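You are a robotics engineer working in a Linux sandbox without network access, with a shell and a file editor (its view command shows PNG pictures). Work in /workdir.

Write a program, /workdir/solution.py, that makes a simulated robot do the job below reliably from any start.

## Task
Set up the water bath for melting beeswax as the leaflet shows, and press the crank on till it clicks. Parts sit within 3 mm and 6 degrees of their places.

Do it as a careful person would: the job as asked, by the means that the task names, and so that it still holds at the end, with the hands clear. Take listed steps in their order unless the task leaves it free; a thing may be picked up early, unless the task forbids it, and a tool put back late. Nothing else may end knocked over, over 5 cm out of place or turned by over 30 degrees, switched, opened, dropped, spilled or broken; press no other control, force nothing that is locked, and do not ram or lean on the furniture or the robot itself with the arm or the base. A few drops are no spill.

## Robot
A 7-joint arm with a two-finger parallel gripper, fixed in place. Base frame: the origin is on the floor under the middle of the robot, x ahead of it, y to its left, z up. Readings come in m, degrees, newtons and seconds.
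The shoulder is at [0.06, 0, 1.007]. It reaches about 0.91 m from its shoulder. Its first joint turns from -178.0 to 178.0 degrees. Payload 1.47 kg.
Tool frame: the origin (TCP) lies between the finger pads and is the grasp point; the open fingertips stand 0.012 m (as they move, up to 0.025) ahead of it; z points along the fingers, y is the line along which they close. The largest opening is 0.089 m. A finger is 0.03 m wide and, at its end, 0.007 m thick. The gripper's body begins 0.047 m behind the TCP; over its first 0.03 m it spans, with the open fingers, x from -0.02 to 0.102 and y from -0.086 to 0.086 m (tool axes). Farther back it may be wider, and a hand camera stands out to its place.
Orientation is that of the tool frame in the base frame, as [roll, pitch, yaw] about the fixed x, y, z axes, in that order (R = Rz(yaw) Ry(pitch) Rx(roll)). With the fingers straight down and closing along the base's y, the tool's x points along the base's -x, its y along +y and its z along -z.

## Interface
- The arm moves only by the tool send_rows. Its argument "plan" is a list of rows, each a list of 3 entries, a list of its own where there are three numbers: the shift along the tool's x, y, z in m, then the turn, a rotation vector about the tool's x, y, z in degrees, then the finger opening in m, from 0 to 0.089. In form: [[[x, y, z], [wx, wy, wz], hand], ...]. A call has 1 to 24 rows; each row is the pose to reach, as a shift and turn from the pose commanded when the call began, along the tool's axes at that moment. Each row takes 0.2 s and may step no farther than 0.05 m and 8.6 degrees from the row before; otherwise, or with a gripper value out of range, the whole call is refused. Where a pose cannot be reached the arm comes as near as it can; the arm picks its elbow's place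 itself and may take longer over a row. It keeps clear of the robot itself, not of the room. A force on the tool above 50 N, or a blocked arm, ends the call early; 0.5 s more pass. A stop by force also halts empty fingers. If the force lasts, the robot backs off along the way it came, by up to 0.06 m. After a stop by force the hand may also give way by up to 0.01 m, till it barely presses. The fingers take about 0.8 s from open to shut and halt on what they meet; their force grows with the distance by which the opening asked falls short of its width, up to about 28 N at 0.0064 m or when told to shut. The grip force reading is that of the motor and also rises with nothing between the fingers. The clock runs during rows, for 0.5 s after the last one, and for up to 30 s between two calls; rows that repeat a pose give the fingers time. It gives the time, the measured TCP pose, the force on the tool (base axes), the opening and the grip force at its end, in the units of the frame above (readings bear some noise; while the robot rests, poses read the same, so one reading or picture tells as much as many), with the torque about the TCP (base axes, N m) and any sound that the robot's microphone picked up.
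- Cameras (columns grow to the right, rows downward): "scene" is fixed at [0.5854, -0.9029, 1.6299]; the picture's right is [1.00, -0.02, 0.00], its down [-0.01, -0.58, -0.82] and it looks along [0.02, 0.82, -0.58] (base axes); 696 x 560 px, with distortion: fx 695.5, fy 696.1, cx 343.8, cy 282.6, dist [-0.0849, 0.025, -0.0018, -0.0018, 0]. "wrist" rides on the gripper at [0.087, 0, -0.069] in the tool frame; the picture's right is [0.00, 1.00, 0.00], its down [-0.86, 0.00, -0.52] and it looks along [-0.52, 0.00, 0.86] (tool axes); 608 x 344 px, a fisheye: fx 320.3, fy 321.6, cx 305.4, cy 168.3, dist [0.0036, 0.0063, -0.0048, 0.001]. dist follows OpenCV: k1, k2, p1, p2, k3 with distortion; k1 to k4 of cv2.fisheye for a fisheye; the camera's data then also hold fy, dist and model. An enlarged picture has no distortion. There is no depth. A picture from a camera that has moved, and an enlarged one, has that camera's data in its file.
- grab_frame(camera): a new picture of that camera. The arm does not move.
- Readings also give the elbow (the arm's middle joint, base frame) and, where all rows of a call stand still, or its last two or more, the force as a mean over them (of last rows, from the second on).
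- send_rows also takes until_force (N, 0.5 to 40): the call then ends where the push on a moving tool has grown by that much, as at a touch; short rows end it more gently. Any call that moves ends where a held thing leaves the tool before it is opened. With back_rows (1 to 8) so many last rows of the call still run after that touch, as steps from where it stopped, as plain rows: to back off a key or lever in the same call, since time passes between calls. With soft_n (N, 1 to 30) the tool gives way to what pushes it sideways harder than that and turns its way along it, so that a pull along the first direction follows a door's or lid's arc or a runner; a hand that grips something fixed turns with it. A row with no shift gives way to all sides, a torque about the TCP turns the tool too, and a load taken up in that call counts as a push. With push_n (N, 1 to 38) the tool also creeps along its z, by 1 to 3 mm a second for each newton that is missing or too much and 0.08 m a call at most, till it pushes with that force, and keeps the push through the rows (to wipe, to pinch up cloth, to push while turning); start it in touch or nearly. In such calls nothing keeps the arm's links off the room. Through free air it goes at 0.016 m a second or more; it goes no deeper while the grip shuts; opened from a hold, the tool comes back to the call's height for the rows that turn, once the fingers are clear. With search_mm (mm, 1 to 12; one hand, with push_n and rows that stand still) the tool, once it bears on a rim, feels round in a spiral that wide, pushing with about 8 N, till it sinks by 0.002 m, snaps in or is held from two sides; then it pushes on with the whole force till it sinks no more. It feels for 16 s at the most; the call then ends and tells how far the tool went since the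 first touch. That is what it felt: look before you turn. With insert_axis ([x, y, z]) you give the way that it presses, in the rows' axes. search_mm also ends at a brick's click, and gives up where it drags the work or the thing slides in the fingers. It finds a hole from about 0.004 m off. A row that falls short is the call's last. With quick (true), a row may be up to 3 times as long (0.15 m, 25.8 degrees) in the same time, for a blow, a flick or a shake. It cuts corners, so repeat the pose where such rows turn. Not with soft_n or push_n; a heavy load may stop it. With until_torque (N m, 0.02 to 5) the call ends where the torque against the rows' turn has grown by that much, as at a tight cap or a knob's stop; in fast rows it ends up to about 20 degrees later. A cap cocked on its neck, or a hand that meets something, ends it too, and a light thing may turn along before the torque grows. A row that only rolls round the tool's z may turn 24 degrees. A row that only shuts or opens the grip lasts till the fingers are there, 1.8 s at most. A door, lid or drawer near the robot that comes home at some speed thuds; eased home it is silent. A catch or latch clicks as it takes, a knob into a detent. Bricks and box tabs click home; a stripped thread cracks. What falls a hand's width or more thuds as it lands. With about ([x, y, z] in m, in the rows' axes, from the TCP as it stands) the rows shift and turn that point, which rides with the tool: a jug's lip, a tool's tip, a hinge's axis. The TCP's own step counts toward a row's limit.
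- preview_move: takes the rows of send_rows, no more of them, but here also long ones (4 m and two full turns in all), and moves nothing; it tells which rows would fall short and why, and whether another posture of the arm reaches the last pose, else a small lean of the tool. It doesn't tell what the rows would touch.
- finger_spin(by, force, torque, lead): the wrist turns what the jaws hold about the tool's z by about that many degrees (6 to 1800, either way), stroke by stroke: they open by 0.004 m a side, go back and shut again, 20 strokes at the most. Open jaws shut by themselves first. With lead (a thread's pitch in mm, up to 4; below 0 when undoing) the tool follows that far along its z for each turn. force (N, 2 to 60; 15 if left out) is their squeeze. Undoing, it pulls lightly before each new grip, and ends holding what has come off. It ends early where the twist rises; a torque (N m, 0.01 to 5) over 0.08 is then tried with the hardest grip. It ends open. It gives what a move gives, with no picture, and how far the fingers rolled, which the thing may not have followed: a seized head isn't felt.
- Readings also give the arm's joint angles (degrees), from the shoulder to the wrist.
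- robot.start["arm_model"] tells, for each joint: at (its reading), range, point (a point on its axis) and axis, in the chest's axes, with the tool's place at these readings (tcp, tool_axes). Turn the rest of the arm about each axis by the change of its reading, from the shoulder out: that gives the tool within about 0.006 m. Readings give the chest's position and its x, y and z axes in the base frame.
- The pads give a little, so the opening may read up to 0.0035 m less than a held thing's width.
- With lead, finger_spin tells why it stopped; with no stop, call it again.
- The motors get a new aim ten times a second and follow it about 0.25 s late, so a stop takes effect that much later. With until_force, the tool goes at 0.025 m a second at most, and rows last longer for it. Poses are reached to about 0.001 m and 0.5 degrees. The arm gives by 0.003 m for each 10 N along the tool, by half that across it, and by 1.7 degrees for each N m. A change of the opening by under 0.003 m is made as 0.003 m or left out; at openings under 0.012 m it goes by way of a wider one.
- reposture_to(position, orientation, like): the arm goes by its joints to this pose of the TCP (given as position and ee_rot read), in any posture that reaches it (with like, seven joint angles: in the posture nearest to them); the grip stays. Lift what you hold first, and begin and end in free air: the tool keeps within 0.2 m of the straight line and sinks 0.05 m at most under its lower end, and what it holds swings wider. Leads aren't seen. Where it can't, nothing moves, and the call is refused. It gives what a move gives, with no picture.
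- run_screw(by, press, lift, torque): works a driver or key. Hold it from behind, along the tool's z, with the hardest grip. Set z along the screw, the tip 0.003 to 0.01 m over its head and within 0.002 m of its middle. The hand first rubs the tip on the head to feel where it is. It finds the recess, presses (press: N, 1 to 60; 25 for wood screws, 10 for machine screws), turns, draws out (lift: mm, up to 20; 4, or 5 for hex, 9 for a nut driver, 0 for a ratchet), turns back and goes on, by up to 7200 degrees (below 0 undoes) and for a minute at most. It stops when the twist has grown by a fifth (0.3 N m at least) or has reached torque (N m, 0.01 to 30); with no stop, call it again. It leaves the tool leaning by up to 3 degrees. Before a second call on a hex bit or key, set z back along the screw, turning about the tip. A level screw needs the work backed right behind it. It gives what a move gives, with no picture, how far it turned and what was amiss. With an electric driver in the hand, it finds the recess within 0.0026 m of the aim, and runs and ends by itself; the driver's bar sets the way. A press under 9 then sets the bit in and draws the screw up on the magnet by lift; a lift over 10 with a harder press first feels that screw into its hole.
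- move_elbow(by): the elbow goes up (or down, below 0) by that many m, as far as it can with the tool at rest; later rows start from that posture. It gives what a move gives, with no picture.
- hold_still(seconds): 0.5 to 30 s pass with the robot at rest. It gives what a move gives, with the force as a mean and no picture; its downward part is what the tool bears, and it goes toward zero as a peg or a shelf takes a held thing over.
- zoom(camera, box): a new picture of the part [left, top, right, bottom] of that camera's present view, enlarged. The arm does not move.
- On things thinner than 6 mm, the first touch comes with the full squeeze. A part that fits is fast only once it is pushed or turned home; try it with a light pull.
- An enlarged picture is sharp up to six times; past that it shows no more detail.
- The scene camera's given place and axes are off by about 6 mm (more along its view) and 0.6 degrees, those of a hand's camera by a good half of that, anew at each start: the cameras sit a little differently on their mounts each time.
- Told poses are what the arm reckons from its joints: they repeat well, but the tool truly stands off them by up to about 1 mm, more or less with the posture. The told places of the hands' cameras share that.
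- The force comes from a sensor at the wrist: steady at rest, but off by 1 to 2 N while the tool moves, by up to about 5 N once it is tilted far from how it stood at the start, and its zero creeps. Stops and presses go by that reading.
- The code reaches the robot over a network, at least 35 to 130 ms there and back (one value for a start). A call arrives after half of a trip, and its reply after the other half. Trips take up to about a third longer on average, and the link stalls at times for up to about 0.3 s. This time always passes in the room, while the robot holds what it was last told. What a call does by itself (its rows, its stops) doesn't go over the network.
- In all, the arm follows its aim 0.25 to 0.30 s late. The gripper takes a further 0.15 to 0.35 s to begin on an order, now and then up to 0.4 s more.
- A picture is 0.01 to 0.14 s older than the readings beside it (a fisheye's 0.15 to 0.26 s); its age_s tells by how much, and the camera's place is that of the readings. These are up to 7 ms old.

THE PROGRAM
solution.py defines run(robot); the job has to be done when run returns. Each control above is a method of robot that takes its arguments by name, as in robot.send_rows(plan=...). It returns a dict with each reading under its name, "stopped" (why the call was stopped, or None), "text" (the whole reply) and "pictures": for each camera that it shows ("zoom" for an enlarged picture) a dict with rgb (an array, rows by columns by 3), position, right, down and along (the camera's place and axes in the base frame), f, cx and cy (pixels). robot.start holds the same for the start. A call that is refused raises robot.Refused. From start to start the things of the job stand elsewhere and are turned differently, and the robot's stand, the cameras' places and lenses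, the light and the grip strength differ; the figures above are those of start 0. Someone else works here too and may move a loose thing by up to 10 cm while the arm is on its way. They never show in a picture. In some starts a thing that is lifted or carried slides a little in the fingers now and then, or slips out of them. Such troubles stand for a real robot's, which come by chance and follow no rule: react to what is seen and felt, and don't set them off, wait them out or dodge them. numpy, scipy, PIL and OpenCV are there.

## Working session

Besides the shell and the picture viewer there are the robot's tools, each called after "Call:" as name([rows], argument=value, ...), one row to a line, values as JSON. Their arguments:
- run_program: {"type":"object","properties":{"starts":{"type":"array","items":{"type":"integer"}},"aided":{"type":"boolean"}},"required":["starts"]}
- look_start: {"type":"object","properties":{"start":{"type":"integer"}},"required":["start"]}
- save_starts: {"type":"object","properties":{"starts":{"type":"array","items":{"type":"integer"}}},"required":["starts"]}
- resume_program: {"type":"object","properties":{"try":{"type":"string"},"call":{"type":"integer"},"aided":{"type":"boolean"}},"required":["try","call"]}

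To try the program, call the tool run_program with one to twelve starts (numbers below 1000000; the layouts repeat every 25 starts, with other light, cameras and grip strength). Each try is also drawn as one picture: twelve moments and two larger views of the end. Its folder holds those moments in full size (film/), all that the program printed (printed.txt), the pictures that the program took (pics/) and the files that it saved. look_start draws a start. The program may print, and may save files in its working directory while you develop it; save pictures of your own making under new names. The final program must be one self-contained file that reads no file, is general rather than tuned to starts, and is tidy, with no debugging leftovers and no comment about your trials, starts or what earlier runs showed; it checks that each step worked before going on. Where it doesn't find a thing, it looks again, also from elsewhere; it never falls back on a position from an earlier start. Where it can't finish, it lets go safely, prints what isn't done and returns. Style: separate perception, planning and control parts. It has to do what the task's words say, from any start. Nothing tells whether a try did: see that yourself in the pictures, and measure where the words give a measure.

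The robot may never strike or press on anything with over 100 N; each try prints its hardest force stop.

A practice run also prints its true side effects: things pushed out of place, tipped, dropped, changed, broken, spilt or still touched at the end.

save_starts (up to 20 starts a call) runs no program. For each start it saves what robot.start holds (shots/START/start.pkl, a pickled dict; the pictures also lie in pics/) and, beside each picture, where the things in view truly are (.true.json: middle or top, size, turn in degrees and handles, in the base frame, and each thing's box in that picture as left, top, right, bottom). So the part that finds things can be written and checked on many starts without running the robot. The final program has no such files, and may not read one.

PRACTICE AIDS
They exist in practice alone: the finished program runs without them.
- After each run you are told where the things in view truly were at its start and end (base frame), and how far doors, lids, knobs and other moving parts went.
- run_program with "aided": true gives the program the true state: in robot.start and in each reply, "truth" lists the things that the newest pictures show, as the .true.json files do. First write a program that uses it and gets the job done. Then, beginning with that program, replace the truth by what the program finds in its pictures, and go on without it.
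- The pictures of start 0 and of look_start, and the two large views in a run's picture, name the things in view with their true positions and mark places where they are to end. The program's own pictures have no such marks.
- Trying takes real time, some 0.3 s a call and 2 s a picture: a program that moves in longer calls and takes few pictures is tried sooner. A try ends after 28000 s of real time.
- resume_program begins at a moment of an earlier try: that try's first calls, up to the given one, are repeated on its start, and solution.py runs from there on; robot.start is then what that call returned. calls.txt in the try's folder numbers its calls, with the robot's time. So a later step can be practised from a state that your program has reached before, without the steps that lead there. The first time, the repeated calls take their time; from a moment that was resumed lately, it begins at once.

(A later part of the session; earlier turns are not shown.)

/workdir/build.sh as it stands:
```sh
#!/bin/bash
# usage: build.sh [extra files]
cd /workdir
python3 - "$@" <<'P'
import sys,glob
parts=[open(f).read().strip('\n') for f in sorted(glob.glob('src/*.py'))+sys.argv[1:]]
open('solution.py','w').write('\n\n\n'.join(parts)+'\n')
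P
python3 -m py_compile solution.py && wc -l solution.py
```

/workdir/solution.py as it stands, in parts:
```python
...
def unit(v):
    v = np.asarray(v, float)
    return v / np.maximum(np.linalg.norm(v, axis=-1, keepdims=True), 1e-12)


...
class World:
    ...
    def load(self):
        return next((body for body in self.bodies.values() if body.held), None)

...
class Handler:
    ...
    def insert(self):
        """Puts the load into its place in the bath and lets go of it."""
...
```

View /workdir/pics/a.png

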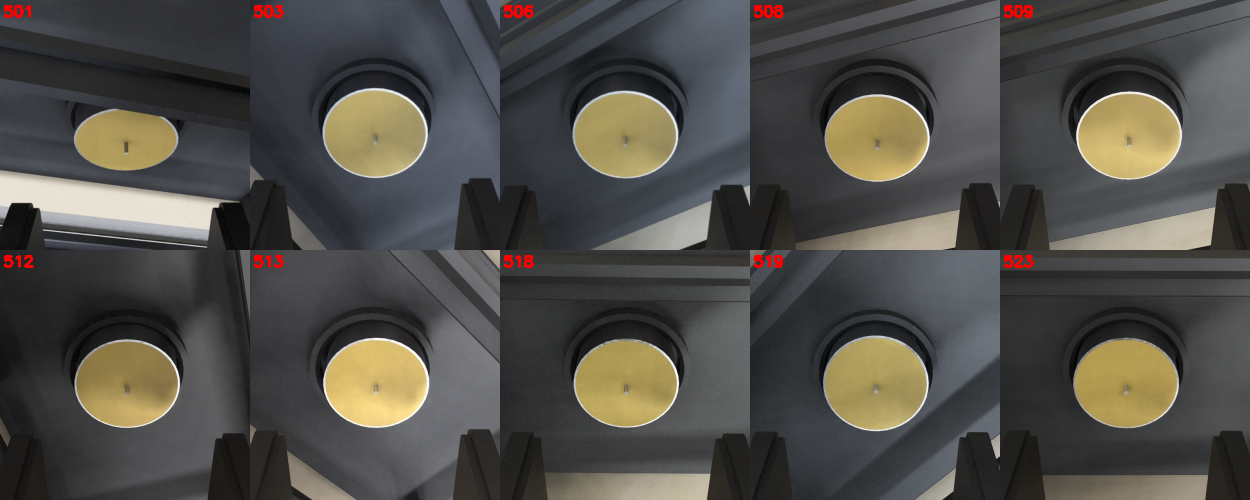

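```bash
cd /workdir && ./build.sh dev/logger.py; cat dev/sheet.py; python3 - <<'E'
import cv2,glob,numpy as np
def F(s):
    d=f'runs/033_start{s}'
    calls=[l.split() for l in open(d+'/calls.txt') if l[0].isdigit()]
    fs=sorted(glob.glob(d+'/pics/*_zoom.png'),key=lambda f:int(f.split('/')[-1].split('_')[0]))
    return dict(zip([int(c[0]) for c in calls if c[-1]=='zoom'],fs))
rows=[]
for s,n in ((501,54),(503,124),(506,72),(509,69),(512,73)):
    f=F(s); ks=[k for k in f if k<n][-3:]+[k for k in f if k>n][:2]
    ims=[cv2.resize(cv2.imread(f'runs/033_start{s}/film/00_0s.png'),(220,200),interpolation=cv2.INTER_AREA)]
    for k in ks:
        im=cv2.resize(cv2.imread(f[k]),(220,200),interpolation=cv2.INTER_AREA); cv2.putText(im,f'{s} #{k}',(3,16),0,0.5,(0,0,255),2); ims.append(im)
    rows.append(np.hstack(ims))
cv2.imwrite('pics/a.png',np.vstack(rows))
E
```

```text
2753 solution.py
import cv2,glob,sys,json,numpy as np
# sheet.py RUN first_call last_call [size] [cols] [wrist|scene]
d='/workdir/runs/'+sys.argv[1]; a,b=map(int,sys.argv[2:4]); size=int(sys.argv[4]) if len(sys.argv)>4 else 200; cols=int(sys.argv[5]) if len(sys.argv)>5 else 8
calls=[l.split() for l in open(d+'/calls.txt') if l[0].isdigit()]
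fs=sorted(glob.glob(d+'/pics/*_zoom.png'),key=lambda f:int(f.split('/')[-1].split('_')[0]))
z=[(int(x[0]),x[1]) for x in calls if x[-1]=='zoom']; ims=[]
p0=json.load(open(fs[0][:-3]+'json'))['position']
for (c,t),f in zip(z,fs):
    if a<=c<=b:
        scene=json.load(open(f[:-3]+'json'))['position']==p0
        if len(sys.argv)>6 and (sys.argv[6]=='scene')!=scene: continue
        im=cv2.resize(cv2.imread(f),(size,size),interpolation=cv2.INTER_AREA); cv2.putText(im,f'#{c} {float(t):.0f}s',(3,16),0,0.5,(0,0,255),2); ims.append(im)
while len(ims)%cols: ims.append(0*ims[0])
cv2.imwrite('/workdir/pics/a.png',np.vstack([np.hstack(ims[i:i+cols]) for i in range(0,len(ims),cols)])); print(len(ims))
```

View /workdir/pics/a.png

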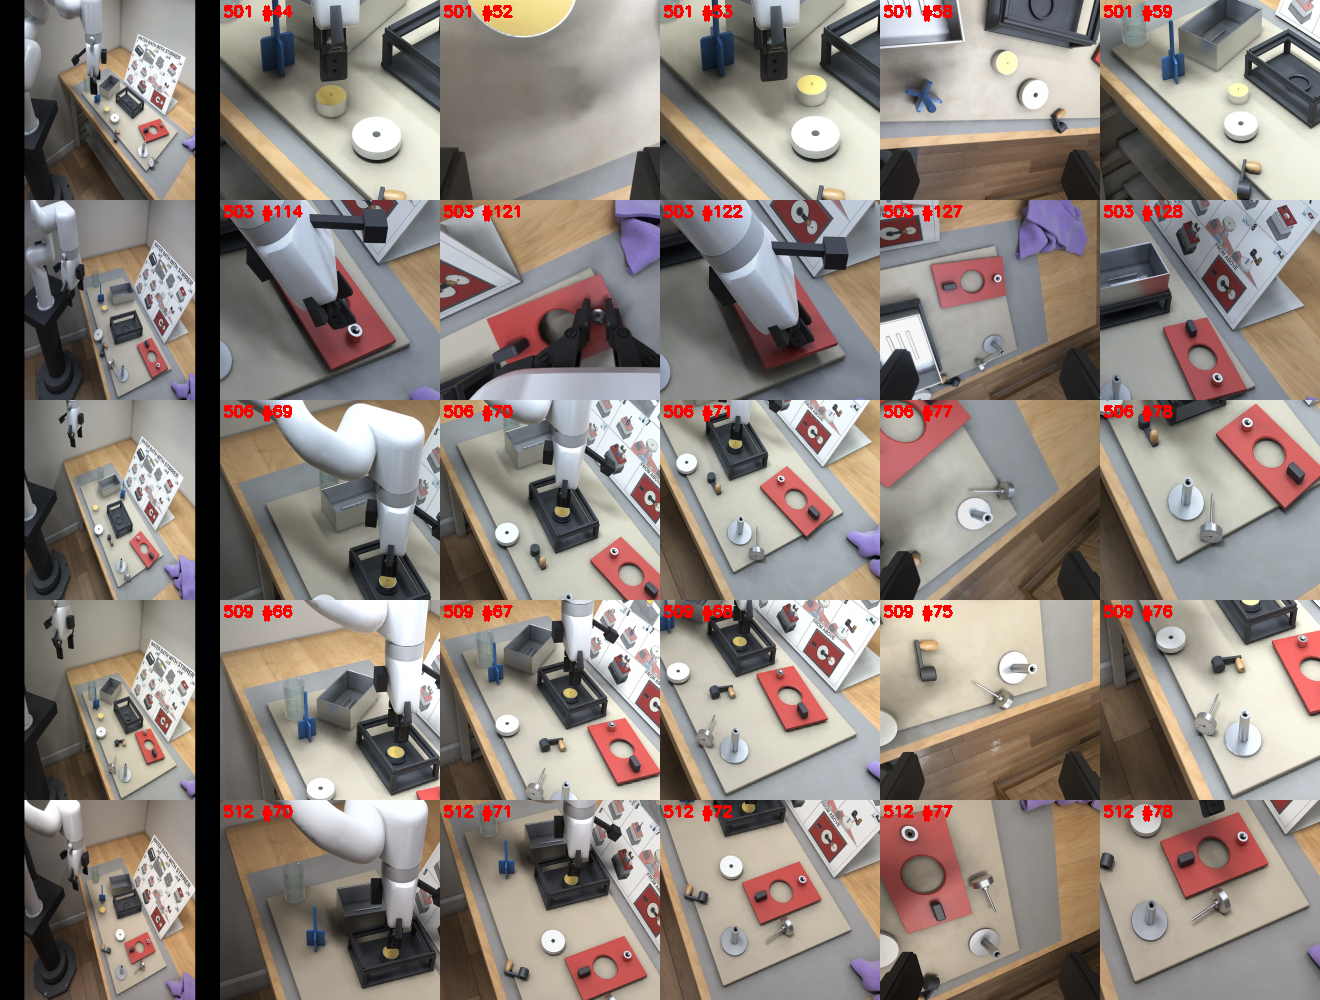

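Call:
run_program(starts=[518], aided=true)

```text
start 518: the program ran to its end; ended at 483 s after 344 calls; force stops 0; side effects: none; picture: runs/034_start518/film.png
truly, at the start (base frame, m): warmer stand middle [0.646, 0.189, 0.778], turned -65.0 degrees; unlit tea light middle [0.457, 0.117, 0.758], turned -45.0 degrees; oblong water pan middle [0.513, 0.298, 0.778], turned -139.0 degrees; red pan cover middle [0.785, 0.054, 0.766], turned 24.0 degrees; melting beaker middle [0.282, 0.281, 0.793], turned 97.0 degrees; stirring paddle middle [0.426, 0.186, 0.806], turned 150.0 degrees; beaker lid middle [0.465, 0.021, 0.756], turned 43.0 degrees; dial thermometer middle [0.736, -0.12, 0.772], turned -96.0 degrees; stirring crank middle [0.586, -0.015, 0.76], turned 38.0 degrees; thermometer holder middle [0.69, -0.116, 0.778], turned -45.0 degrees
truly, at the end (base frame, m): warmer stand middle [0.646, 0.189, 0.778], turned -65.0 degrees; oblong water pan middle [0.645, 0.19, 0.824], turned 115.0 degrees; red pan cover middle [0.645, 0.19, 0.861], turned 115.0 degrees; melting beaker middle [0.645, 0.189, 0.847], turned 25.0 degrees; stirring paddle middle [0.645, 0.189, 0.865], turned -62.0 degrees; beaker lid middle [0.645, 0.189, 0.891], turned 130.0 degrees; dial thermometer middle [0.62, 0.242, 0.856], turned 82.0 degrees; stirring crank middle [0.637, 0.205, 0.924], turned 115.0 degrees; beige prep board middle [0.581, 0.142, 0.745], turned -45.0 degrees; water bath leaflet middle [0.786, 0.347, 0.873], turned -45.0 degrees; thermometer holder middle [0.69, -0.116, 0.778], turned -45.0 degrees
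```

```bash
cd /workdir && python3 dev/sheet.py 033_start503 110 160 210 6; sed -n 116,128p runs/033_start503/calls.txt; grep -v "^  #\|^      " runs/034_start518/log.txt | grep "pan\|stand\|^==\|Trouble\|TRUE\|track cover \|plan" | cut -c1-200 | head -60
```

```text
24
116 191.9 s send_rows
117 193.9 s send_rows
118 196.2 s send_rows
119 197.8 s send_rows
120 198.9 s hold_still
121 199.0 s zoom
122 199.1 s zoom
123 201.1 s send_rows
124 203.1 s hold_still
125 205.8 s send_rows
126 206.9 s hold_still
127 207.0 s zoom
128 207.1 s zoom
[10] plan tealight direct=True lean 0/0 w38 cost 1.1 grip [0.0, -0.0, 32.6] 0.6s
[14] track stand True d[0.3, -0.3, -0.1] r[-0.1, 0.1, 0.0] agree [0.74, 0.77] vs truth [-0.8, 0.7, 0.3] tilt 0.1/0 0.5s
[15] match tealight d[-0.0, -0.0, -0.0] r[0.1, -0.0, 0.0] [0.79, 0.67] stand d[0.0, -0.1, -0.0] r[0.0, 0.1, 0.0] [0.75, 0.81] slip [[-0.0, 0.1, -0.1], [0.1, 0.4, 0.5]]
== install tealight done at call 68; misfit [0.8, 1.3] true paddle [150.0] off axis [-0.0, 0.8]
[18] plan pan direct=True lean 0/0 w3 cost 0.1 grip [0.0, 46.5, 60.5] 0.1s
[19] track pan False d[0.0, 0.0, 0.0] r[0.0, 0.0, 0.0] agree [0.13] vs truth [70.4, -55.1, 0.4] tilt 0.0/0 0.2s
[20] track pan False d[0.0, 0.0, 0.0] r[0.0, 0.0, 0.0] agree [0.13, 0.26] vs truth [70.4, -55.1, 0.4] tilt 0.0/0 0.6s
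!! Trouble the pan isn't where it was
[21] track pan False d[0.0, 0.0, 0.0] r[0.0, 0.0, 0.0] agree [0.14] vs truth [70.4, -55.1, 0.4] tilt 0.0/0 0.2s
[22] track pan False d[0.0, 0.0, 0.0] r[0.0, 0.0, 0.0] agree [0.14, 0.26] vs truth [70.4, -55.1, 0.4] tilt 0.0/0 0.5s
[23] find(seek) pan 4 ([441.7, 352.7, 778.4], 1.1) 1.5s
[24] plan pan direct=True lean 0/0 w3 cost 0.1 grip [0.0, 46.5, 52.0] 0.1s
[25] track pan True d[-0.0, 0.5, -0.7] r[-0.2, -0.1, 0.0] agree [0.74, 0.72] vs truth [-0.4, 0.3, -0.3] tilt 0.2/0 0.3s
[26] track pan(held) True d[-0.2, 0.3, 0.9] r[-0.3, -0.1, 0.2] agree [0.76, 0.71] vs truth [-0.8, 0.2, 0.2] tilt 0.2/0 0.5s
[27] track pan(held) True d[0.3, -0.1, 0.1] r[0.3, 0.4, -0.0] agree [0.7, 0.76] vs truth [-0.3, -0.2, -0.1] tilt 0.4/1 0.5s
[28] track stand True d[-0.0, -0.4, 0.6] r[0.0, -0.0, -0.1] agree [0.63, 0.72] vs truth [-0.8, 0.2, 0.9] tilt 0.1/0 0.4s
[29] match pan d[0.1, 0.0, 0.0] r[-0.0, 0.0, -0.0] [0.68, 0.78] stand d[0.1, -0.0, -0.0] r[0.0, -0.0, 0.0] [0.63, 0.72] slip [[-0.0, 0.0, -0.0], [0.1, 0.1, 0.0]]
[30] track pan(held) True d[-0.1, -0.2, -0.0] r[0.2, -0.0, 0.1] agree [0.7, 0.76] vs truth [-0.7, -0.0, -0.6] tilt 0.2/0 0.5s
[31] match pan d[0.1, -0.1, 0.1] r[0.1, 0.0, 0.0] [0.67, 0.76] stand d[0.0, 0.1, -0.2] r[-0.0, 0.0, 0.1] [0.56, 0.71] slip [[-0.1, -0.1, -0.1], [0.1, 0.2, 0.2]]
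[32] track pan True d[-0.4, -0.1, -0.0] r[-0.2, 0.0, -0.0] agree [0.73, 0.78] vs truth [-0.3, -0.0, -0.3] tilt 0.3/0 0.4s
== install pan done at call 126; misfit [0.7, 0.4] true paddle [150.0] off axis [0.4, -0.4]
[34] plan cover direct=True lean 0/0 w28 cost 0.4 grip [-57.0, -0.0, 39.3] 0.1s
[35] track cover True d[0.2, -0.4, 0.4] r[-0.1, 0.0, 0.0] agree [0.74, 0.77] vs truth [-0.5, 0.4, 0.8] tilt 0.1/0 0.4s
[38] track pan True d[-0.2, 0.3, 0.1] r[-0.0, 0.0, -0.0] agree [0.59, 0.71] vs truth [-0.5, 0.3, -0.2] tilt 0.4/0 0.2s
[39] match cover d[-0.1, 0.1, 0.0] r[0.2, -0.0, 0.0] [0.69, 0.77] stand d[0.2, -0.1, -0.2] r[0.0, 0.0, -0.1] [0.54, 0.73] pan d[0.0, -0.3, -0.1] r[0.0, -0.0, 0.1] [0.6, 0.7] slip [[0.0, 0.2, 0.1], [0.
[40] track cover True d[0.3, 0.3, 0.4] r[0.1, -0.2, 0.1] agree [0.67, 0.77] vs truth [-0.9, 0.5, 0.6] tilt 0.1/0 0.4s
== install cover done at call 154; misfit [0.9, 0.1] true paddle [150.0] off axis [0.7, 0.4]
[42] plan beaker direct=True lean 8/8 w54 cost 0.1 grip [1.0, -0.0, 80.4] 0.3s
[46] track cover True d[0.2, -0.2, 0.2] r[0.0, 0.0, 0.0] agree [0.67, 0.72] vs truth [-0.7, 0.4, 0.8] tilt 0.1/0 0.4s
[47] match beaker d[0.2, 0.1, 0.2] r[0.0, -0.0, -0.0] [0.61, 0.6] stand d[-0.4, 0.1, -0.0] r[0.0, -0.0, 0.0] [0.65, 0.69] cover d[-0.1, -0.3, -0.4] r[0.0, 0.0, -0.0] [0.68, 0.74] slip [[0.2, -0.0, -0.
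== install beaker done at call 187; misfit [0.5, 0.1] true paddle [150.0] off axis [0.6, 0.2]
[50] plan paddle direct=True lean 0/0 w8 cost 0.1 grip [-0.0, -0.0, 112.3] 0.2s
[54] track cover True d[-0.4, 0.2, 0.5] r[0.1, 0.0, 0.0] agree [0.7, 0.74] vs truth [-0.2, 0.3, 0.9] tilt 0.1/0 0.3s
[55] match paddle d[0.2, 0.2, 0.1] r[-0.0, 0.1, 0.1] [0.9, 0.9] stand d[0.4, 0.2, -0.1] r[0.0, -0.0, 0.1] [0.67, 0.67] cover d[0.3, -0.1, -0.2] r[-0.0, -0.0, -0.0] [0.73, 0.75] beaker d[0.3, 0.2, -0.9
== install paddle done at call 217; misfit [0.9, 0.4] true paddle [-154.0] off axis [0.6, 0.3]
[58] plan lid direct=True lean 18/7 w57 cost 2.0 grip [2.5, -0.0, 29.8] 2.5s
[62] track cover True d[-0.3, 0.3, 0.2] r[-0.0, -0.0, -0.0] agree [0.71, 0.74] vs truth [-0.3, 0.5, 0.9] tilt 0.1/0 0.3s
[63] match lid d[-0.3, 0.1, 0.1] r[0.1, -0.2, -0.0] [0.86, 0.91] stand d[-0.4, -0.0, -0.0] r[-0.0, -0.0, -0.1] [0.57, 0.61] cover d[0.1, -0.1, -0.1] r[-0.0, -0.0, 0.0] [0.74, 0.75] beaker d[0.0, -0.0,
== install lid done at call 248; misfit [0.4, 0.2] true paddle [-154.0] off axis [-0.3, 0.0]
== note_spin paddle done at call 251; misfit [0.4, 0.5] true paddle [-154.0] off axis [-0.3, 0.1]
[67] plan crank direct=True lean 15/75 w58 cost 4.6 grip [16.4, 17.7, 15.6] 1.7s
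[71] track cover True d[-0.1, -0.0, 0.4] r[-0.1, -0.0, 0.1] agree [0.63, 0.78] vs truth [-0.3, 0.4, 1.2] tilt 0.1/0 0.3s
[72] match crank d[0.0, 0.0, -0.0] r[-0.0, 0.0, -0.0] [0.85, 0.81] stand d[-0.0, -0.0, -0.0] r[-0.0, -0.0, 0.0] [0.29, 0.6] cover d[-0.1, -0.1, -0.2] r[0.0, 0.0, -0.0] [0.67, 0.79] paddle d[-0.0, -0.2
[74] match crank d[-0.0, 0.1, -0.0] r[0.0, -0.0, -0.0] [0.86, 0.79] stand d[-0.1, -0.1, -0.0] r[-0.0, 0.0, 0.0] [0.0, 0.53] cover d[0.0, -0.3, -0.1] r[-0.0, 0.0, -0.1] [0.76, 0.77] paddle d[-0.0, -0.1
== install crank done at call 289; misfit [0.5, 1.9] true paddle [-154.0] off axis [-0.7, 0.5]
== press_crank crank done at call 289; misfit [0.5, 1.9] true paddle [-154.0] off axis [-0.7, 0.5]
== swing_crank_aside crank done at call 289; misfit [0.5, 1.9] true paddle [-154.0] off axis [-0.7, 0.5]
[79] plan thermometer direct=True lean 22/68 w35 cost 2.8 grip [16.0, -0.0, 67.6] 2.3s
[83] track cover True d[-0.1, 1.1, -0.3] r[0.1, 0.0, -0.0] agree [0.62, 0.8] vs truth [-0.5, 1.1, 0.6] tilt 0.1/0 0.3s
[84] match thermometer d[0.5, 0.1, -0.7] r[-0.1, 1.4, 0.1] [0.75, 0.77] stand d[0.1, 0.0, -0.0] r[-0.0, 0.0, -0.0] [0.0, 0.56] cover d[0.2, -0.8, -0.2] r[-0.0, 0.0, 0.0] [0.72, 0.8] paddle d[-0.4, -0.
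== install thermometer done at call 320; misfit [0.6, 0.5] true paddle [-154.0] off axis [-24.5, 50.8]
[87] plan 91.34803888746816 direct=turn 91 lean 0/0 w22 cost 0.3 grip [0.0, -0.0, 25.0] 0.3s
== point_crank crank done at call 334; misfit [1.2, 1.8] true paddle [-62.0] off axis [-0.4, 0.4]
[91] track cover True d[-1.9, 2.1, 0.2] r[0.1, 0.0, 0.0] agree [0.79, 0.77, 0.81, 0.75] vs truth [-1.2, 1.4, 0.6] tilt 0.1/0 0.6s
inspect [] {'tealight': [5.7, 1.3], 'pan': [4.0, 0.5], 'cover': [1.4, 0.1], 'beaker': [2.4, 0.2], 'paddle': [1.5, 1.9], 'lid': [3.3, 0.2], 'crank': [1.8, 1.7], 'thermometer': [0.4, 0.3]}
TRUE offsets {'tealight': [0.0, 0.0, -13.0], 'pan': [-1.0, 1.0, 46.0], 'cover': [-1.0, 1.0, 83.0], 'beaker': [-1.0, 0.0, 69.0], 'paddle': [-1.0, 0.0, 87.0], 'lid': [-1.0, 0.0, 113.0], 'crank': [-9.0, 
```

View /workdir/pics/a.png

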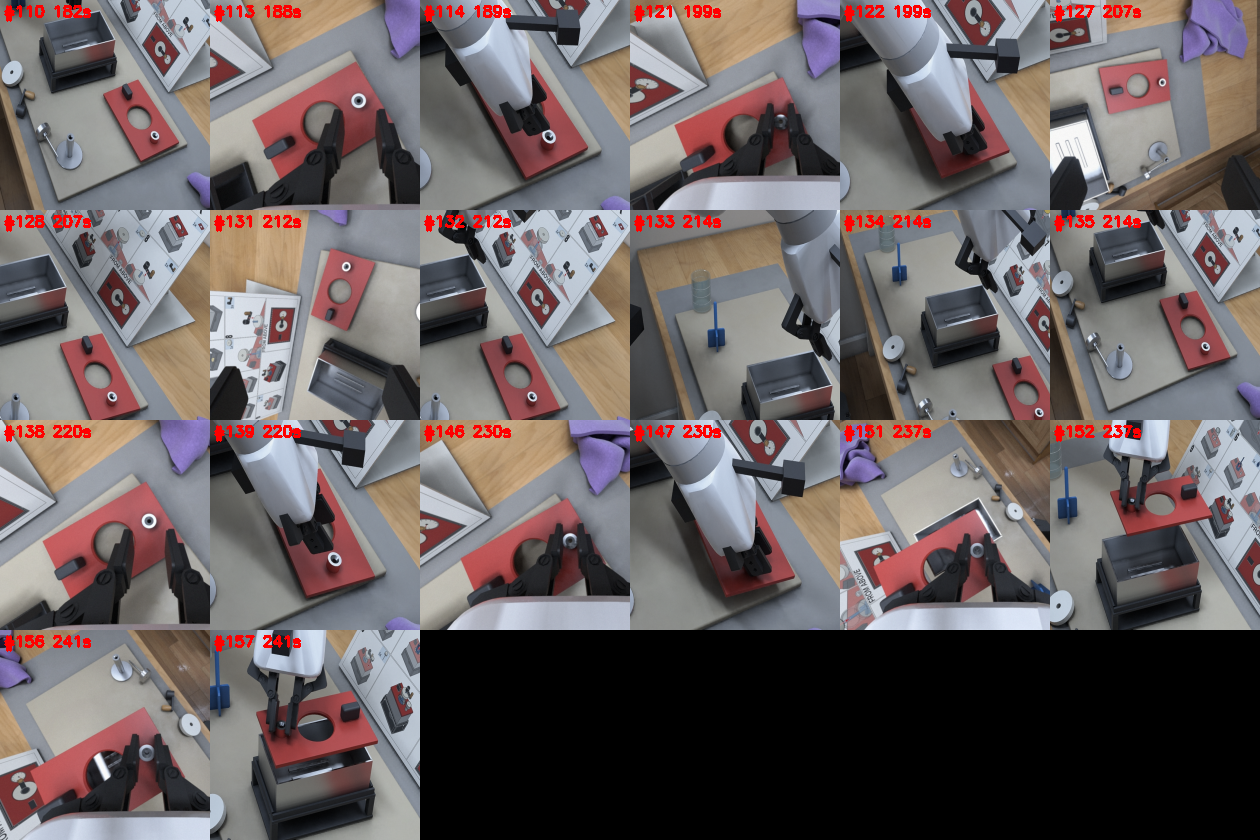

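```bash
cd /workdir && cp dev/final_033.py solution.py && cat > dev/t37.py <<'E'
import sys,glob,json,cv2,numpy as np
sys.path.insert(0,'dev'); from final_033 import *
d='runs/033_start518'
calls=[l.split() for l in open(d+'/calls.txt') if l[0].isdigit()]
fs=sorted(glob.glob(d+'/pics/*_zoom.png'),key=lambda f:int(f.split('/')[-1].split('_')[0]))
z=[(int(x[0]),x[1]) for x in calls if x[-1]=='zoom']
p0=json.load(open(fs[0][:-3]+'json'))['position']
# pan corner region, resampled from every scene zoom that holds it
P=np.array([0.646,0.189,0.80]); ims=[]; ref=None
for (c,t),f in zip(z,fs):
    j=json.load(open(f[:-3]+'json'))
    if j['position']!=p0 or c<100: continue
    R=np.array([j['right'],j['down'],j['along']]); v=P-j['position']; n=unit(v); r=unit(np.cross(n,Z)); dn=np.cross(n,r)
    u,w=np.meshgrid(np.arange(-0.12,0.12,0.0004),np.arange(-0.06,0.08,0.0004))
    q=(v+u[...,None]*r+w[...,None]*dn)@R.T
    mx,my=(j['f']*q[...,0]/q[...,2]+j['cx']).astype('f'),(j['f']*q[...,1]/q[...,2]+j['cy']).astype('f')
    im=cv2.imread(f)
    if ((mx>0)&(mx<im.shape[1])&(my>0)&(my<im.shape[0])).mean()<0.7: continue
    ims.append((c,t,cv2.remap(im,mx,my,cv2.INTER_CUBIC)))
print([c for c,_,_ in ims]); import pickle; pickle.dump(ims,open('/tmp/ims.pkl','wb'))
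S=[cv2.putText(cv2.resize(i,(240,140),interpolation=cv2.INTER_AREA),f'#{c}',(3,16),0,0.5,(0,0,255),2) for c,t,i in ims]
while len(S)%6: S.append(0*S[0])
cv2.imwrite('pics/a.png',np.vstack([np.hstack(S[i:i+6]) for i in range(0,len(S),6)]))
E
python3 dev/t37.py; md5sum solution.py
```

```text
[107, 108, 109, 110, 126, 135, 136, 137, 138, 160, 170, 171, 172, 173, 204, 205, 206, 207, 239, 242, 243, 244, 245, 282, 283, 284, 335, 354, 359]
fbcefd6ff507440edc3afeabaa224691  solution.py
```

View /workdir/pics/a.png

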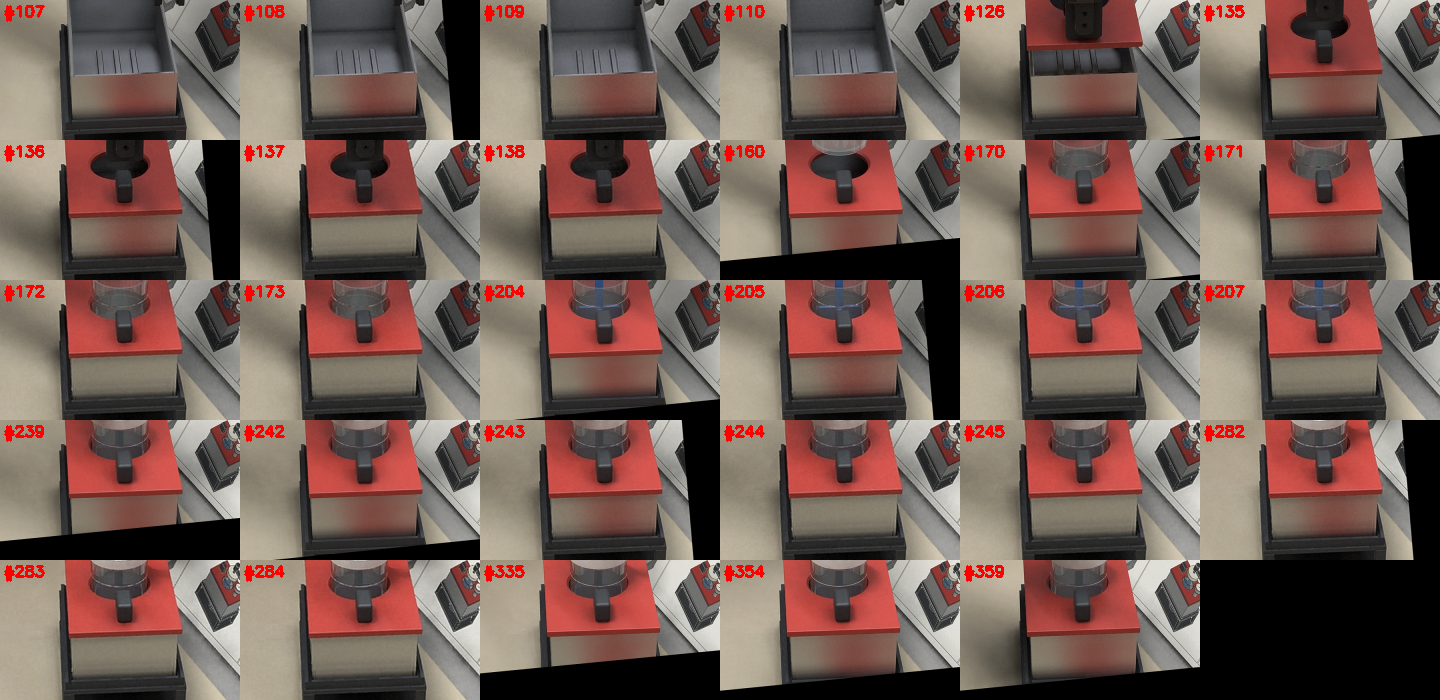

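```bash
cd /workdir && python3 - <<'E'
import pickle,numpy as np,cv2
ims=pickle.load(open('/tmp/ims.pkl','rb'))
def edge(im,r0,r1,c0,c1):
    g=im[r0:r1,c0:c1].astype('f').mean(0); d=np.abs(np.diff(g,axis=0)).sum(1)**2
    k=d.argmax(); s=slice(max(k-3,0),k+4); return (c0+(np.arange(len(d))[s]*d[s]).sum()/d[s].sum())*0.4
for c,t,im in ims:
    print(c,t,'pan left %.1f right %.1f'%(edge(im,205,235,168,190),edge(im,205,225,432,452)),'cover right %.1f'%edge(im,160,170,435,465),'stand left %.1f'%edge(im,150,180,135,160))
E
sed -n 283,330p runs/033_start518/calls.txt | awk '{printf "%s %s %s | ",$1,$2,substr($4,1,4)}'
```

```text
107 172.3 pan left 70.4 right 176.8 cover right 175.9 stand left 59.2
108 172.8 pan left 70.2 right 176.6 cover right 175.7 stand left 59.1
109 172.9 pan left 70.4 right 177.2 cover right 175.7 stand left 59.2
110 173.0 pan left 70.5 right 177.2 cover right 175.8 stand left 59.1
126 194.1 pan left 70.9 right 176.8 cover right 175.7 stand left 59.2
135 206.4 pan left 70.8 right 177.0 cover right 181.6 stand left 59.2
136 206.9 pan left 70.8 right 176.7 cover right 181.4 stand left 59.1
137 207.0 pan left 70.7 right 176.8 cover right 181.4 stand left 59.2
138 207.2 pan left 70.8 right 176.8 cover right 181.3 stand left 59.2
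160 236.5 pan left 70.4 right 177.0 cover right 181.6 stand left 59.3
170 253.9 pan left 70.5 right 176.9 cover right 181.5 stand left 59.3
171 254.4 pan left 70.3 right 176.7 cover right 181.3 stand left 59.2
172 254.5 pan left 70.5 right 176.8 cover right 181.4 stand left 59.2
173 254.6 pan left 70.6 right 176.7 cover right 181.3 stand left 59.2
204 296.6 pan left 70.5 right 177.0 cover right 181.6 stand left 59.3
205 296.9 pan left 70.3 right 176.7 cover right 181.3 stand left 59.1
206 297.0 pan left 70.5 right 176.8 cover right 181.4 stand left 59.2
207 297.1 pan left 70.5 right 176.8 cover right 181.5 stand left 59.2
239 347.6 pan left 70.7 right 177.0 cover right 181.4 stand left 59.2
242 349.2 pan left 70.7 right 177.0 cover right 181.6 stand left 59.2
243 349.6 pan left 70.5 right 176.7 cover right 181.5 stand left 59.1
244 349.7 pan left 70.6 right 177.1 cover right 181.7 stand left 59.2
245 349.8 pan left 70.7 right 176.8 cover right 181.3 stand left 59.2
282 399.4 pan left 70.2 right 176.8 cover right 181.5 stand left 59.1
283 399.5 pan left 70.5 right 177.1 cover right 181.7 stand left 59.2
284 399.6 pan left 70.5 right 176.8 cover right 181.4 stand left 59.2
335 475.2 pan left 70.3 right 176.5 cover right 179.6 stand left 59.2
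354 503.8 pan left 70.4 right 176.5 cover right 179.6 stand left 59.2
359 509.9 pan left 70.7 right 176.4 cover right 179.5 stand left 59.2
283 399.5 zoom | 284 399.6 zoom | 285 406.3 send | 286 407.5 hold | 287 407.6 zoom | 288 407.7 zoom | 289 408.8 send | 290 410.8 send | 291 412.8 send | 292 414.5 send | 293 416.2 send | 294 417.4 hold | 295 417.5 zoom | 296 417.6 zoom | 297 421.6 send | 298 424.8 send | 299 426.0 move | 300 427.2 hold | 301 427.3 zoom | 302 427.4 zoom | 303 429.1 send | 304 430.3 hold | 305 430.4 zoom | 306 430.5 zoom | 307 432.4 send | 308 434.0 send | 309 435.9 send | 310 437.7 send | 311 438.6 send | 312 439.8 hold | 313 439.9 zoom | 314 440.0 zoom | 315 441.9 send | 316 443.5 send | 317 445.6 send | 318 447.2 send | 319 449.1 send | 320 450.8 send | 321 452.8 send | 322 454.5 send | 323 455.3 send | 324 457.3 send | 325 458.9 send | 326 461.3 send | 327 462.9 send | 328 465.1 send | 329 468.2 send | 330 470.2 send | 
```

Call:
run_program(starts=[600,602,604,605,607,610,611,614])

```text
start 600: the program ran to its end; ended at 479 s after 335 calls; force stops 0; side effects: none; picture: runs/035_start600/film.png
truly, at the start (base frame, m): warmer stand middle [0.688, 0.211, 0.778], turned -91.0 degrees; unlit tea light middle [0.492, 0.153, 0.758], turned -45.0 degrees; oblong water pan middle [0.503, 0.402, 0.778], turned -102.0 degrees; red pan cover middle [0.832, 0.084, 0.766], turned 40.0 degrees; melting beaker middle [0.342, 0.3, 0.793], turned -174.0 degrees; stirring paddle middle [0.432, 0.213, 0.806], turned -45.0 degrees; beaker lid middle [0.535, 0.04, 0.758], turned 40.0 degrees; dial thermometer middle [0.683, -0.05, 0.768], turned 116.0 degrees; stirring crank middle [0.593, 0.003, 0.76], turned 52.0 degrees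; thermometer holder middle [0.725, -0.081, 0.778], turned -45.0 degrees; beige prep board middle [0.616, 0.177, 0.745], turned -45.0 degrees
truly, at the end (base frame, m): warmer stand middle [0.688, 0.211, 0.778], turned -91.0 degrees; oblong water pan middle [0.688, 0.212, 0.824], turned -90.0 degrees; red pan cover middle [0.688, 0.212, 0.861], turned 90.0 degrees; melting beaker middle [0.689, 0.212, 0.847], turned -174.0 degrees; stirring paddle middle [0.689, 0.213, 0.865], turned 180.0 degrees; beaker lid middle [0.689, 0.213, 0.891], turned 43.0 degrees; dial thermometer middle [0.689, 0.269, 0.856], turned 49.0 degrees; stirring crank middle [0.689, 0.231, 0.924], turned 89.0 degrees; beige prep board middle [0.616, 0.177, 0.745], turned -45.0 degrees; thermometer holder middle [0.726, -0.081, 0.778], turned -45.0 degrees; water bath leaflet middle [0.821, 0.382, 0.873], turned -45.0 degrees

start 602: the program ran to its end; ended at 535 s after 354 calls; force stops 0; side effects: none; picture: runs/035_start602/film.png
truly, at the start (base frame, m): warmer stand middle [0.668, -0.353, 0.778], turned -7.0 degrees; unlit tea light middle [0.506, -0.34, 0.758], turned -90.0 degrees; oblong water pan middle [0.685, -0.182, 0.778], turned -38.0 degrees; red pan cover middle [0.629, -0.605, 0.766], turned -87.0 degrees; melting beaker middle [0.508, -0.124, 0.793], turned -86.0 degrees; stirring paddle middle [0.523, -0.244, 0.806], turned -5.0 degrees; beaker lid middle [0.5, -0.544, 0.758], turned -150.0 degrees; dial thermometer middle [0.484, -0.716, 0.768], turned -44.0 degrees; stirring crank middle [0.435, -0.402, 0.755], turned 80.0 degrees
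truly, at the end (base frame, m): warmer stand middle [0.668, -0.353, 0.778], turned -7.0 degrees; oblong water pan middle [0.669, -0.353, 0.824], turned -7.0 degrees; red pan cover middle [0.668, -0.353, 0.861], turned 173.0 degrees; melting beaker middle [0.669, -0.353, 0.847], turned -98.0 degrees; stirring paddle middle [0.669, -0.354, 0.865], turned 84.0 degrees; beaker lid middle [0.67, -0.353, 0.891], turned -125.0 degrees; dial thermometer middle [0.612, -0.346, 0.856], turned 49.0 degrees; stirring crank middle [0.651, -0.352, 0.924], turned 174.0 degrees; beige prep board middle [0.611, -0.41, 0.745], turned -90.0 degrees; water bath leaflet middle [0.901, -0.41, 0.873], turned -90.0 degrees; thermometer holder middle [0.506, -0.67, 0.778], turned -90.0 degrees

start 604: the program ran to its end; ended at 523 s after 356 calls; force stops 0; side effects: none; picture: runs/035_start604/film.png
truly, at the start (base frame, m): warmer stand middle [0.539, -0.437, 0.778], turned -107.0 degrees; unlit tea light middle [0.406, -0.34, 0.758], turned -90.0 degrees; oblong water pan middle [0.593, -0.187, 0.778], turned 66.0 degrees; red pan cover middle [0.556, -0.61, 0.766], turned 0.0 degrees; melting beaker middle [0.459, -0.109, 0.793], turned -19.0 degrees; stirring paddle middle [0.441, -0.263, 0.806], turned -86.0 degrees; beaker lid middle [0.342, -0.241, 0.755], turned 171.0 degrees; dial thermometer middle [0.542, -0.696, 0.768], turned -4.0 degrees; stirring crank middle [0.363, -0.517, 0.76], turned -80.0 degrees; beige prep board middle [0.511, -0.41, 0.745], turned -90.0 degrees
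truly, at the end (base frame, m): warmer stand middle [0.539, -0.437, 0.778], turned -107.0 degrees; oblong water pan middle [0.54, -0.437, 0.824], turned 73.0 degrees; red pan cover middle [0.54, -0.436, 0.861], turned 72.0 degrees; melting beaker middle [0.54, -0.437, 0.847], turned -71.0 degrees; stirring paddle middle [0.539, -0.437, 0.865], turned -18.0 degrees; beaker lid middle [0.539, -0.437, 0.891], turned 64.0 degrees; dial thermometer middle [0.558, -0.383, 0.856], turned -67.0 degrees; stirring crank middle [0.544, -0.42, 0.924], turned 72.0 degrees; beige prep board middle [0.511, -0.41, 0.745], turned -90.0 degrees; thermometer holder middle [0.406, -0.67, 0.778], turned -90.0 degrees; water bath leaflet middle [0.801, -0.41, 0.873], turned -90.0 degrees

start 605: the program ran to its end; ended at 469 s after 337 calls; force stops 0; side effects: none; picture: runs/035_start605/film.png
truly, at the start (base frame, m): warmer stand middle [0.502, -0.321, 0.778], turned -163.0 degrees; unlit tea light middle [0.356, -0.24, 0.758], turned -90.0 degrees; oblong water pan middle [0.558, -0.137, 0.778], turned 105.0 degrees; red pan cover middle [0.557, -0.5, 0.766], turned -85.0 degrees; melting beaker middle [0.322, -0.014, 0.793], turned -146.0 degrees; stirring paddle middle [0.395, -0.161, 0.806], turned -26.0 degrees; beaker lid middle [0.329, -0.34, 0.758], turned -169.0 degrees; dial thermometer middle [0.478, -0.598, 0.761], turned 144.0 degrees; stirring crank middle [0.337, -0.445, 0.76], turned 102.0 degrees; beige prep board middle [0.461, -0.31, 0.745], turned -90.0 degrees
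truly, at the end (base frame, m): warmer stand middle [0.502, -0.321, 0.778], turned -163.0 degrees; oblong water pan middle [0.502, -0.322, 0.824], turned -163.0 degrees; red pan cover middle [0.501, -0.322, 0.861], turned -163.0 degrees; melting beaker middle [0.502, -0.322, 0.847], turned -152.0 degrees; stirring paddle middle [0.502, -0.32, 0.865], turned 17.0 degrees; beaker lid middle [0.502, -0.321, 0.891], turned -171.0 degrees; dial thermometer middle [0.446, -0.338, 0.856], turned -128.0 degrees; stirring crank middle [0.484, -0.325, 0.924], turned -164.0 degrees; beige prep board middle [0.461, -0.31, 0.745], turned -90.0 degrees; water bath leaflet middle [0.751, -0.31, 0.873], turned -90.0 degrees; thermometer holder middle [0.356, -0.57, 0.778], turned -90.0 degrees

start 607: the program ran to its end; ended at 538 s after 365 calls; force stops 0; side effects: none; picture: runs/035_start607/film.png
truly, at the start (base frame, m): warmer stand middle [0.543, -0.334, 0.778], turned 88.0 degrees; unlit tea light middle [0.36, -0.217, 0.758], turned 138.0 degrees; oblong water pan middle [0.528, -0.071, 0.778], turned -3.0 degrees; red pan cover middle [0.499, -0.585, 0.766], turned -179.0 degrees; melting beaker middle [0.346, 0.018, 0.793], turned 89.0 degrees; stirring paddle middle [0.36, -0.1, 0.806], turned 97.0 degrees; beaker lid middle [0.316, -0.307, 0.758], turned 11.0 degrees; dial thermometer middle [0.34, -0.579, 0.772], turned 175.0 degrees; stirring crank middle [0.421, -0.384, 0.76], turned -50.0 degrees; thermometer holder middle [0.356, -0.57, 0.778], turned -90.0 degrees; beige prep board middle [0.461, -0.31, 0.745], turned -90.0 degrees
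truly, at the end (base frame, m): warmer stand middle [0.543, -0.334, 0.778], turned 88.0 degrees; oblong water pan middle [0.543, -0.333, 0.824], turned -92.0 degrees; red pan cover middle [0.543, -0.333, 0.861], turned 88.0 degrees; melting beaker middle [0.543, -0.333, 0.847], turned -14.0 degrees; stirring paddle middle [0.543, -0.334, 0.865], turned 88.0 degrees; beaker lid middle [0.543, -0.334, 0.891], turned -112.0 degrees; dial thermometer middle [0.545, -0.277, 0.856], turned -11.0 degrees; stirring crank middle [0.544, -0.316, 0.924], turned 88.0 degrees; beige prep board middle [0.461, -0.31, 0.745], turned -90.0 degrees; water bath leaflet middle [0.751, -0.31, 0.873], turned -90.0 degrees; thermometer holder middle [0.356, -0.57, 0.778], turned -90.0 degrees

start 610: the program ran to its end; ended at 564 s after 373 calls; force stops 0; side effects: none; picture: runs/035_start610/film.png
truly, at the start (base frame, m): warmer stand middle [0.682, 0.262, 0.778], turned -144.0 degrees; unlit tea light middle [0.528, 0.188, 0.758], turned -45.0 degrees; oblong water pan middle [0.566, 0.414, 0.778], turned 39.0 degrees; red pan cover middle [0.848, 0.121, 0.766], turned 99.0 degrees; melting beaker middle [0.386, 0.41, 0.793], turned 94.0 degrees; stirring paddle middle [0.482, 0.233, 0.806], turned -7.0 degrees; beaker lid middle [0.574, 0.05, 0.755], turned 120.0 degrees; dial thermometer middle [0.808, -0.107, 0.768], turned -69.0 degrees; stirring crank middle [0.672, 0.096, 0.76], turned 73.0 degrees; beige prep board middle [0.651, 0.213, 0.745], turned -45.0 degrees
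truly, at the end (base frame, m): warmer stand middle [0.682, 0.262, 0.778], turned -144.0 degrees; oblong water pan middle [0.682, 0.262, 0.824], turned 36.0 degrees; red pan cover middle [0.681, 0.261, 0.861], turned -144.0 degrees; melting beaker middle [0.681, 0.261, 0.847], turned 65.0 degrees; stirring paddle middle [0.682, 0.262, 0.865], turned 126.0 degrees; beaker lid middle [0.682, 0.261, 0.891], turned -102.0 degrees; dial thermometer middle [0.635, 0.228, 0.856], turned 141.0 degrees; stirring crank middle [0.667, 0.251, 0.924], turned -144.0 degrees; beige prep board middle [0.651, 0.213, 0.745], turned -45.0 degrees; water bath leaflet middle [0.856, 0.418, 0.873], turned -45.0 degrees; thermometer holder middle [0.761, -0.045, 0.778], turned -45.0 degrees

start 611: the program ran to its end; ended at 606 s after 400 calls; force stops 0; side effects: none; picture: runs/035_start611/film.png
truly, at the start (base frame, m): warmer stand middle [0.373, 0.535, 0.778], turned 17.0 degrees; unlit tea light middle [0.34, 0.356, 0.758], turned 0.0 degrees; oblong water pan middle [0.174, 0.498, 0.778], turned -109.0 degrees; red pan cover middle [0.663, 0.521, 0.766], turned 24.0 degrees; melting beaker middle [0.124, 0.332, 0.793], turned 43.0 degrees; stirring paddle middle [0.273, 0.366, 0.806], turned 88.0 degrees; beaker lid middle [0.41, 0.291, 0.755], turned -101.0 degrees; dial thermometer middle [0.723, 0.311, 0.758], turned 87.0 degrees; stirring crank middle [0.491, 0.321, 0.76], turned 0.0 degrees; beige prep board middle [0.41, 0.461, 0.745], turned 0.0 degrees
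truly, at the end (base frame, m): warmer stand middle [0.373, 0.535, 0.778], turned 17.0 degrees; oblong water pan middle [0.373, 0.535, 0.824], turned -163.0 degrees; red pan cover middle [0.372, 0.536, 0.861], turned -163.0 degrees; melting beaker middle [0.372, 0.535, 0.847], turned 21.0 degrees; stirring paddle middle [0.374, 0.535, 0.865], turned -162.0 degrees; beaker lid middle [0.373, 0.535, 0.891], turned -12.0 degrees; dial thermometer middle [0.318, 0.519, 0.856], turned 17.0 degrees; stirring crank middle [0.356, 0.53, 0.924], turned -163.0 degrees; beige prep board middle [0.41, 0.461, 0.745], turned 0.0 degrees; water bath leaflet middle [0.41, 0.751, 0.873], turned 0.0 degrees; thermometer holder middle [0.67, 0.356, 0.778], turned 0.0 degrees

start 614: the program ran to its end; ended at 626 s after 383 calls; force stops 0; side effects: none; picture: runs/035_start614/film.png
truly, at the start (base frame, m): warmer stand middle [0.584, -0.412, 0.778], turned 0.0 degrees; unlit tea light middle [0.406, -0.34, 0.758], turned -90.0 degrees; oblong water pan middle [0.526, -0.244, 0.778], turned 91.0 degrees; red pan cover middle [0.518, -0.681, 0.766], turned 100.0 degrees; melting beaker middle [0.402, -0.13, 0.793], turned -136.0 degrees; stirring paddle middle [0.393, -0.233, 0.806], turned -12.0 degrees; beaker lid middle [0.368, -0.462, 0.758], turned 158.0 degrees; dial thermometer middle [0.383, -0.738, 0.758], turned -27.0 degrees; stirring crank middle [0.524, -0.538, 0.76], turned -82.0 degrees; beige prep board middle [0.511, -0.41, 0.745], turned -90.0 degrees; thermometer holder middle [0.406, -0.67, 0.778], turned -90.0 degrees
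truly, at the end (base frame, m): warmer stand middle [0.584, -0.412, 0.778], turned 0.0 degrees; oblong water pan middle [0.584, -0.412, 0.824], turned -180.0 degrees; red pan cover middle [0.584, -0.412, 0.861], turned 179.0 degrees; melting beaker middle [0.584, -0.412, 0.847], turned 98.0 degrees; stirring paddle middle [0.585, -0.412, 0.865], turned 0.0 degrees; beaker lid middle [0.585, -0.412, 0.891], turned 174.0 degrees; dial thermometer middle [0.528, -0.412, 0.856], turned -98.0 degrees; stirring crank middle [0.567, -0.412, 0.924], turned -180.0 degrees; beige prep board middle [0.511, -0.41, 0.745], turned -90.0 degrees; water bath leaflet middle [0.801, -0.41, 0.873], turned -90.0 degrees; thermometer holder middle [0.406, -0.67, 0.778], turned -90.0 degrees
```

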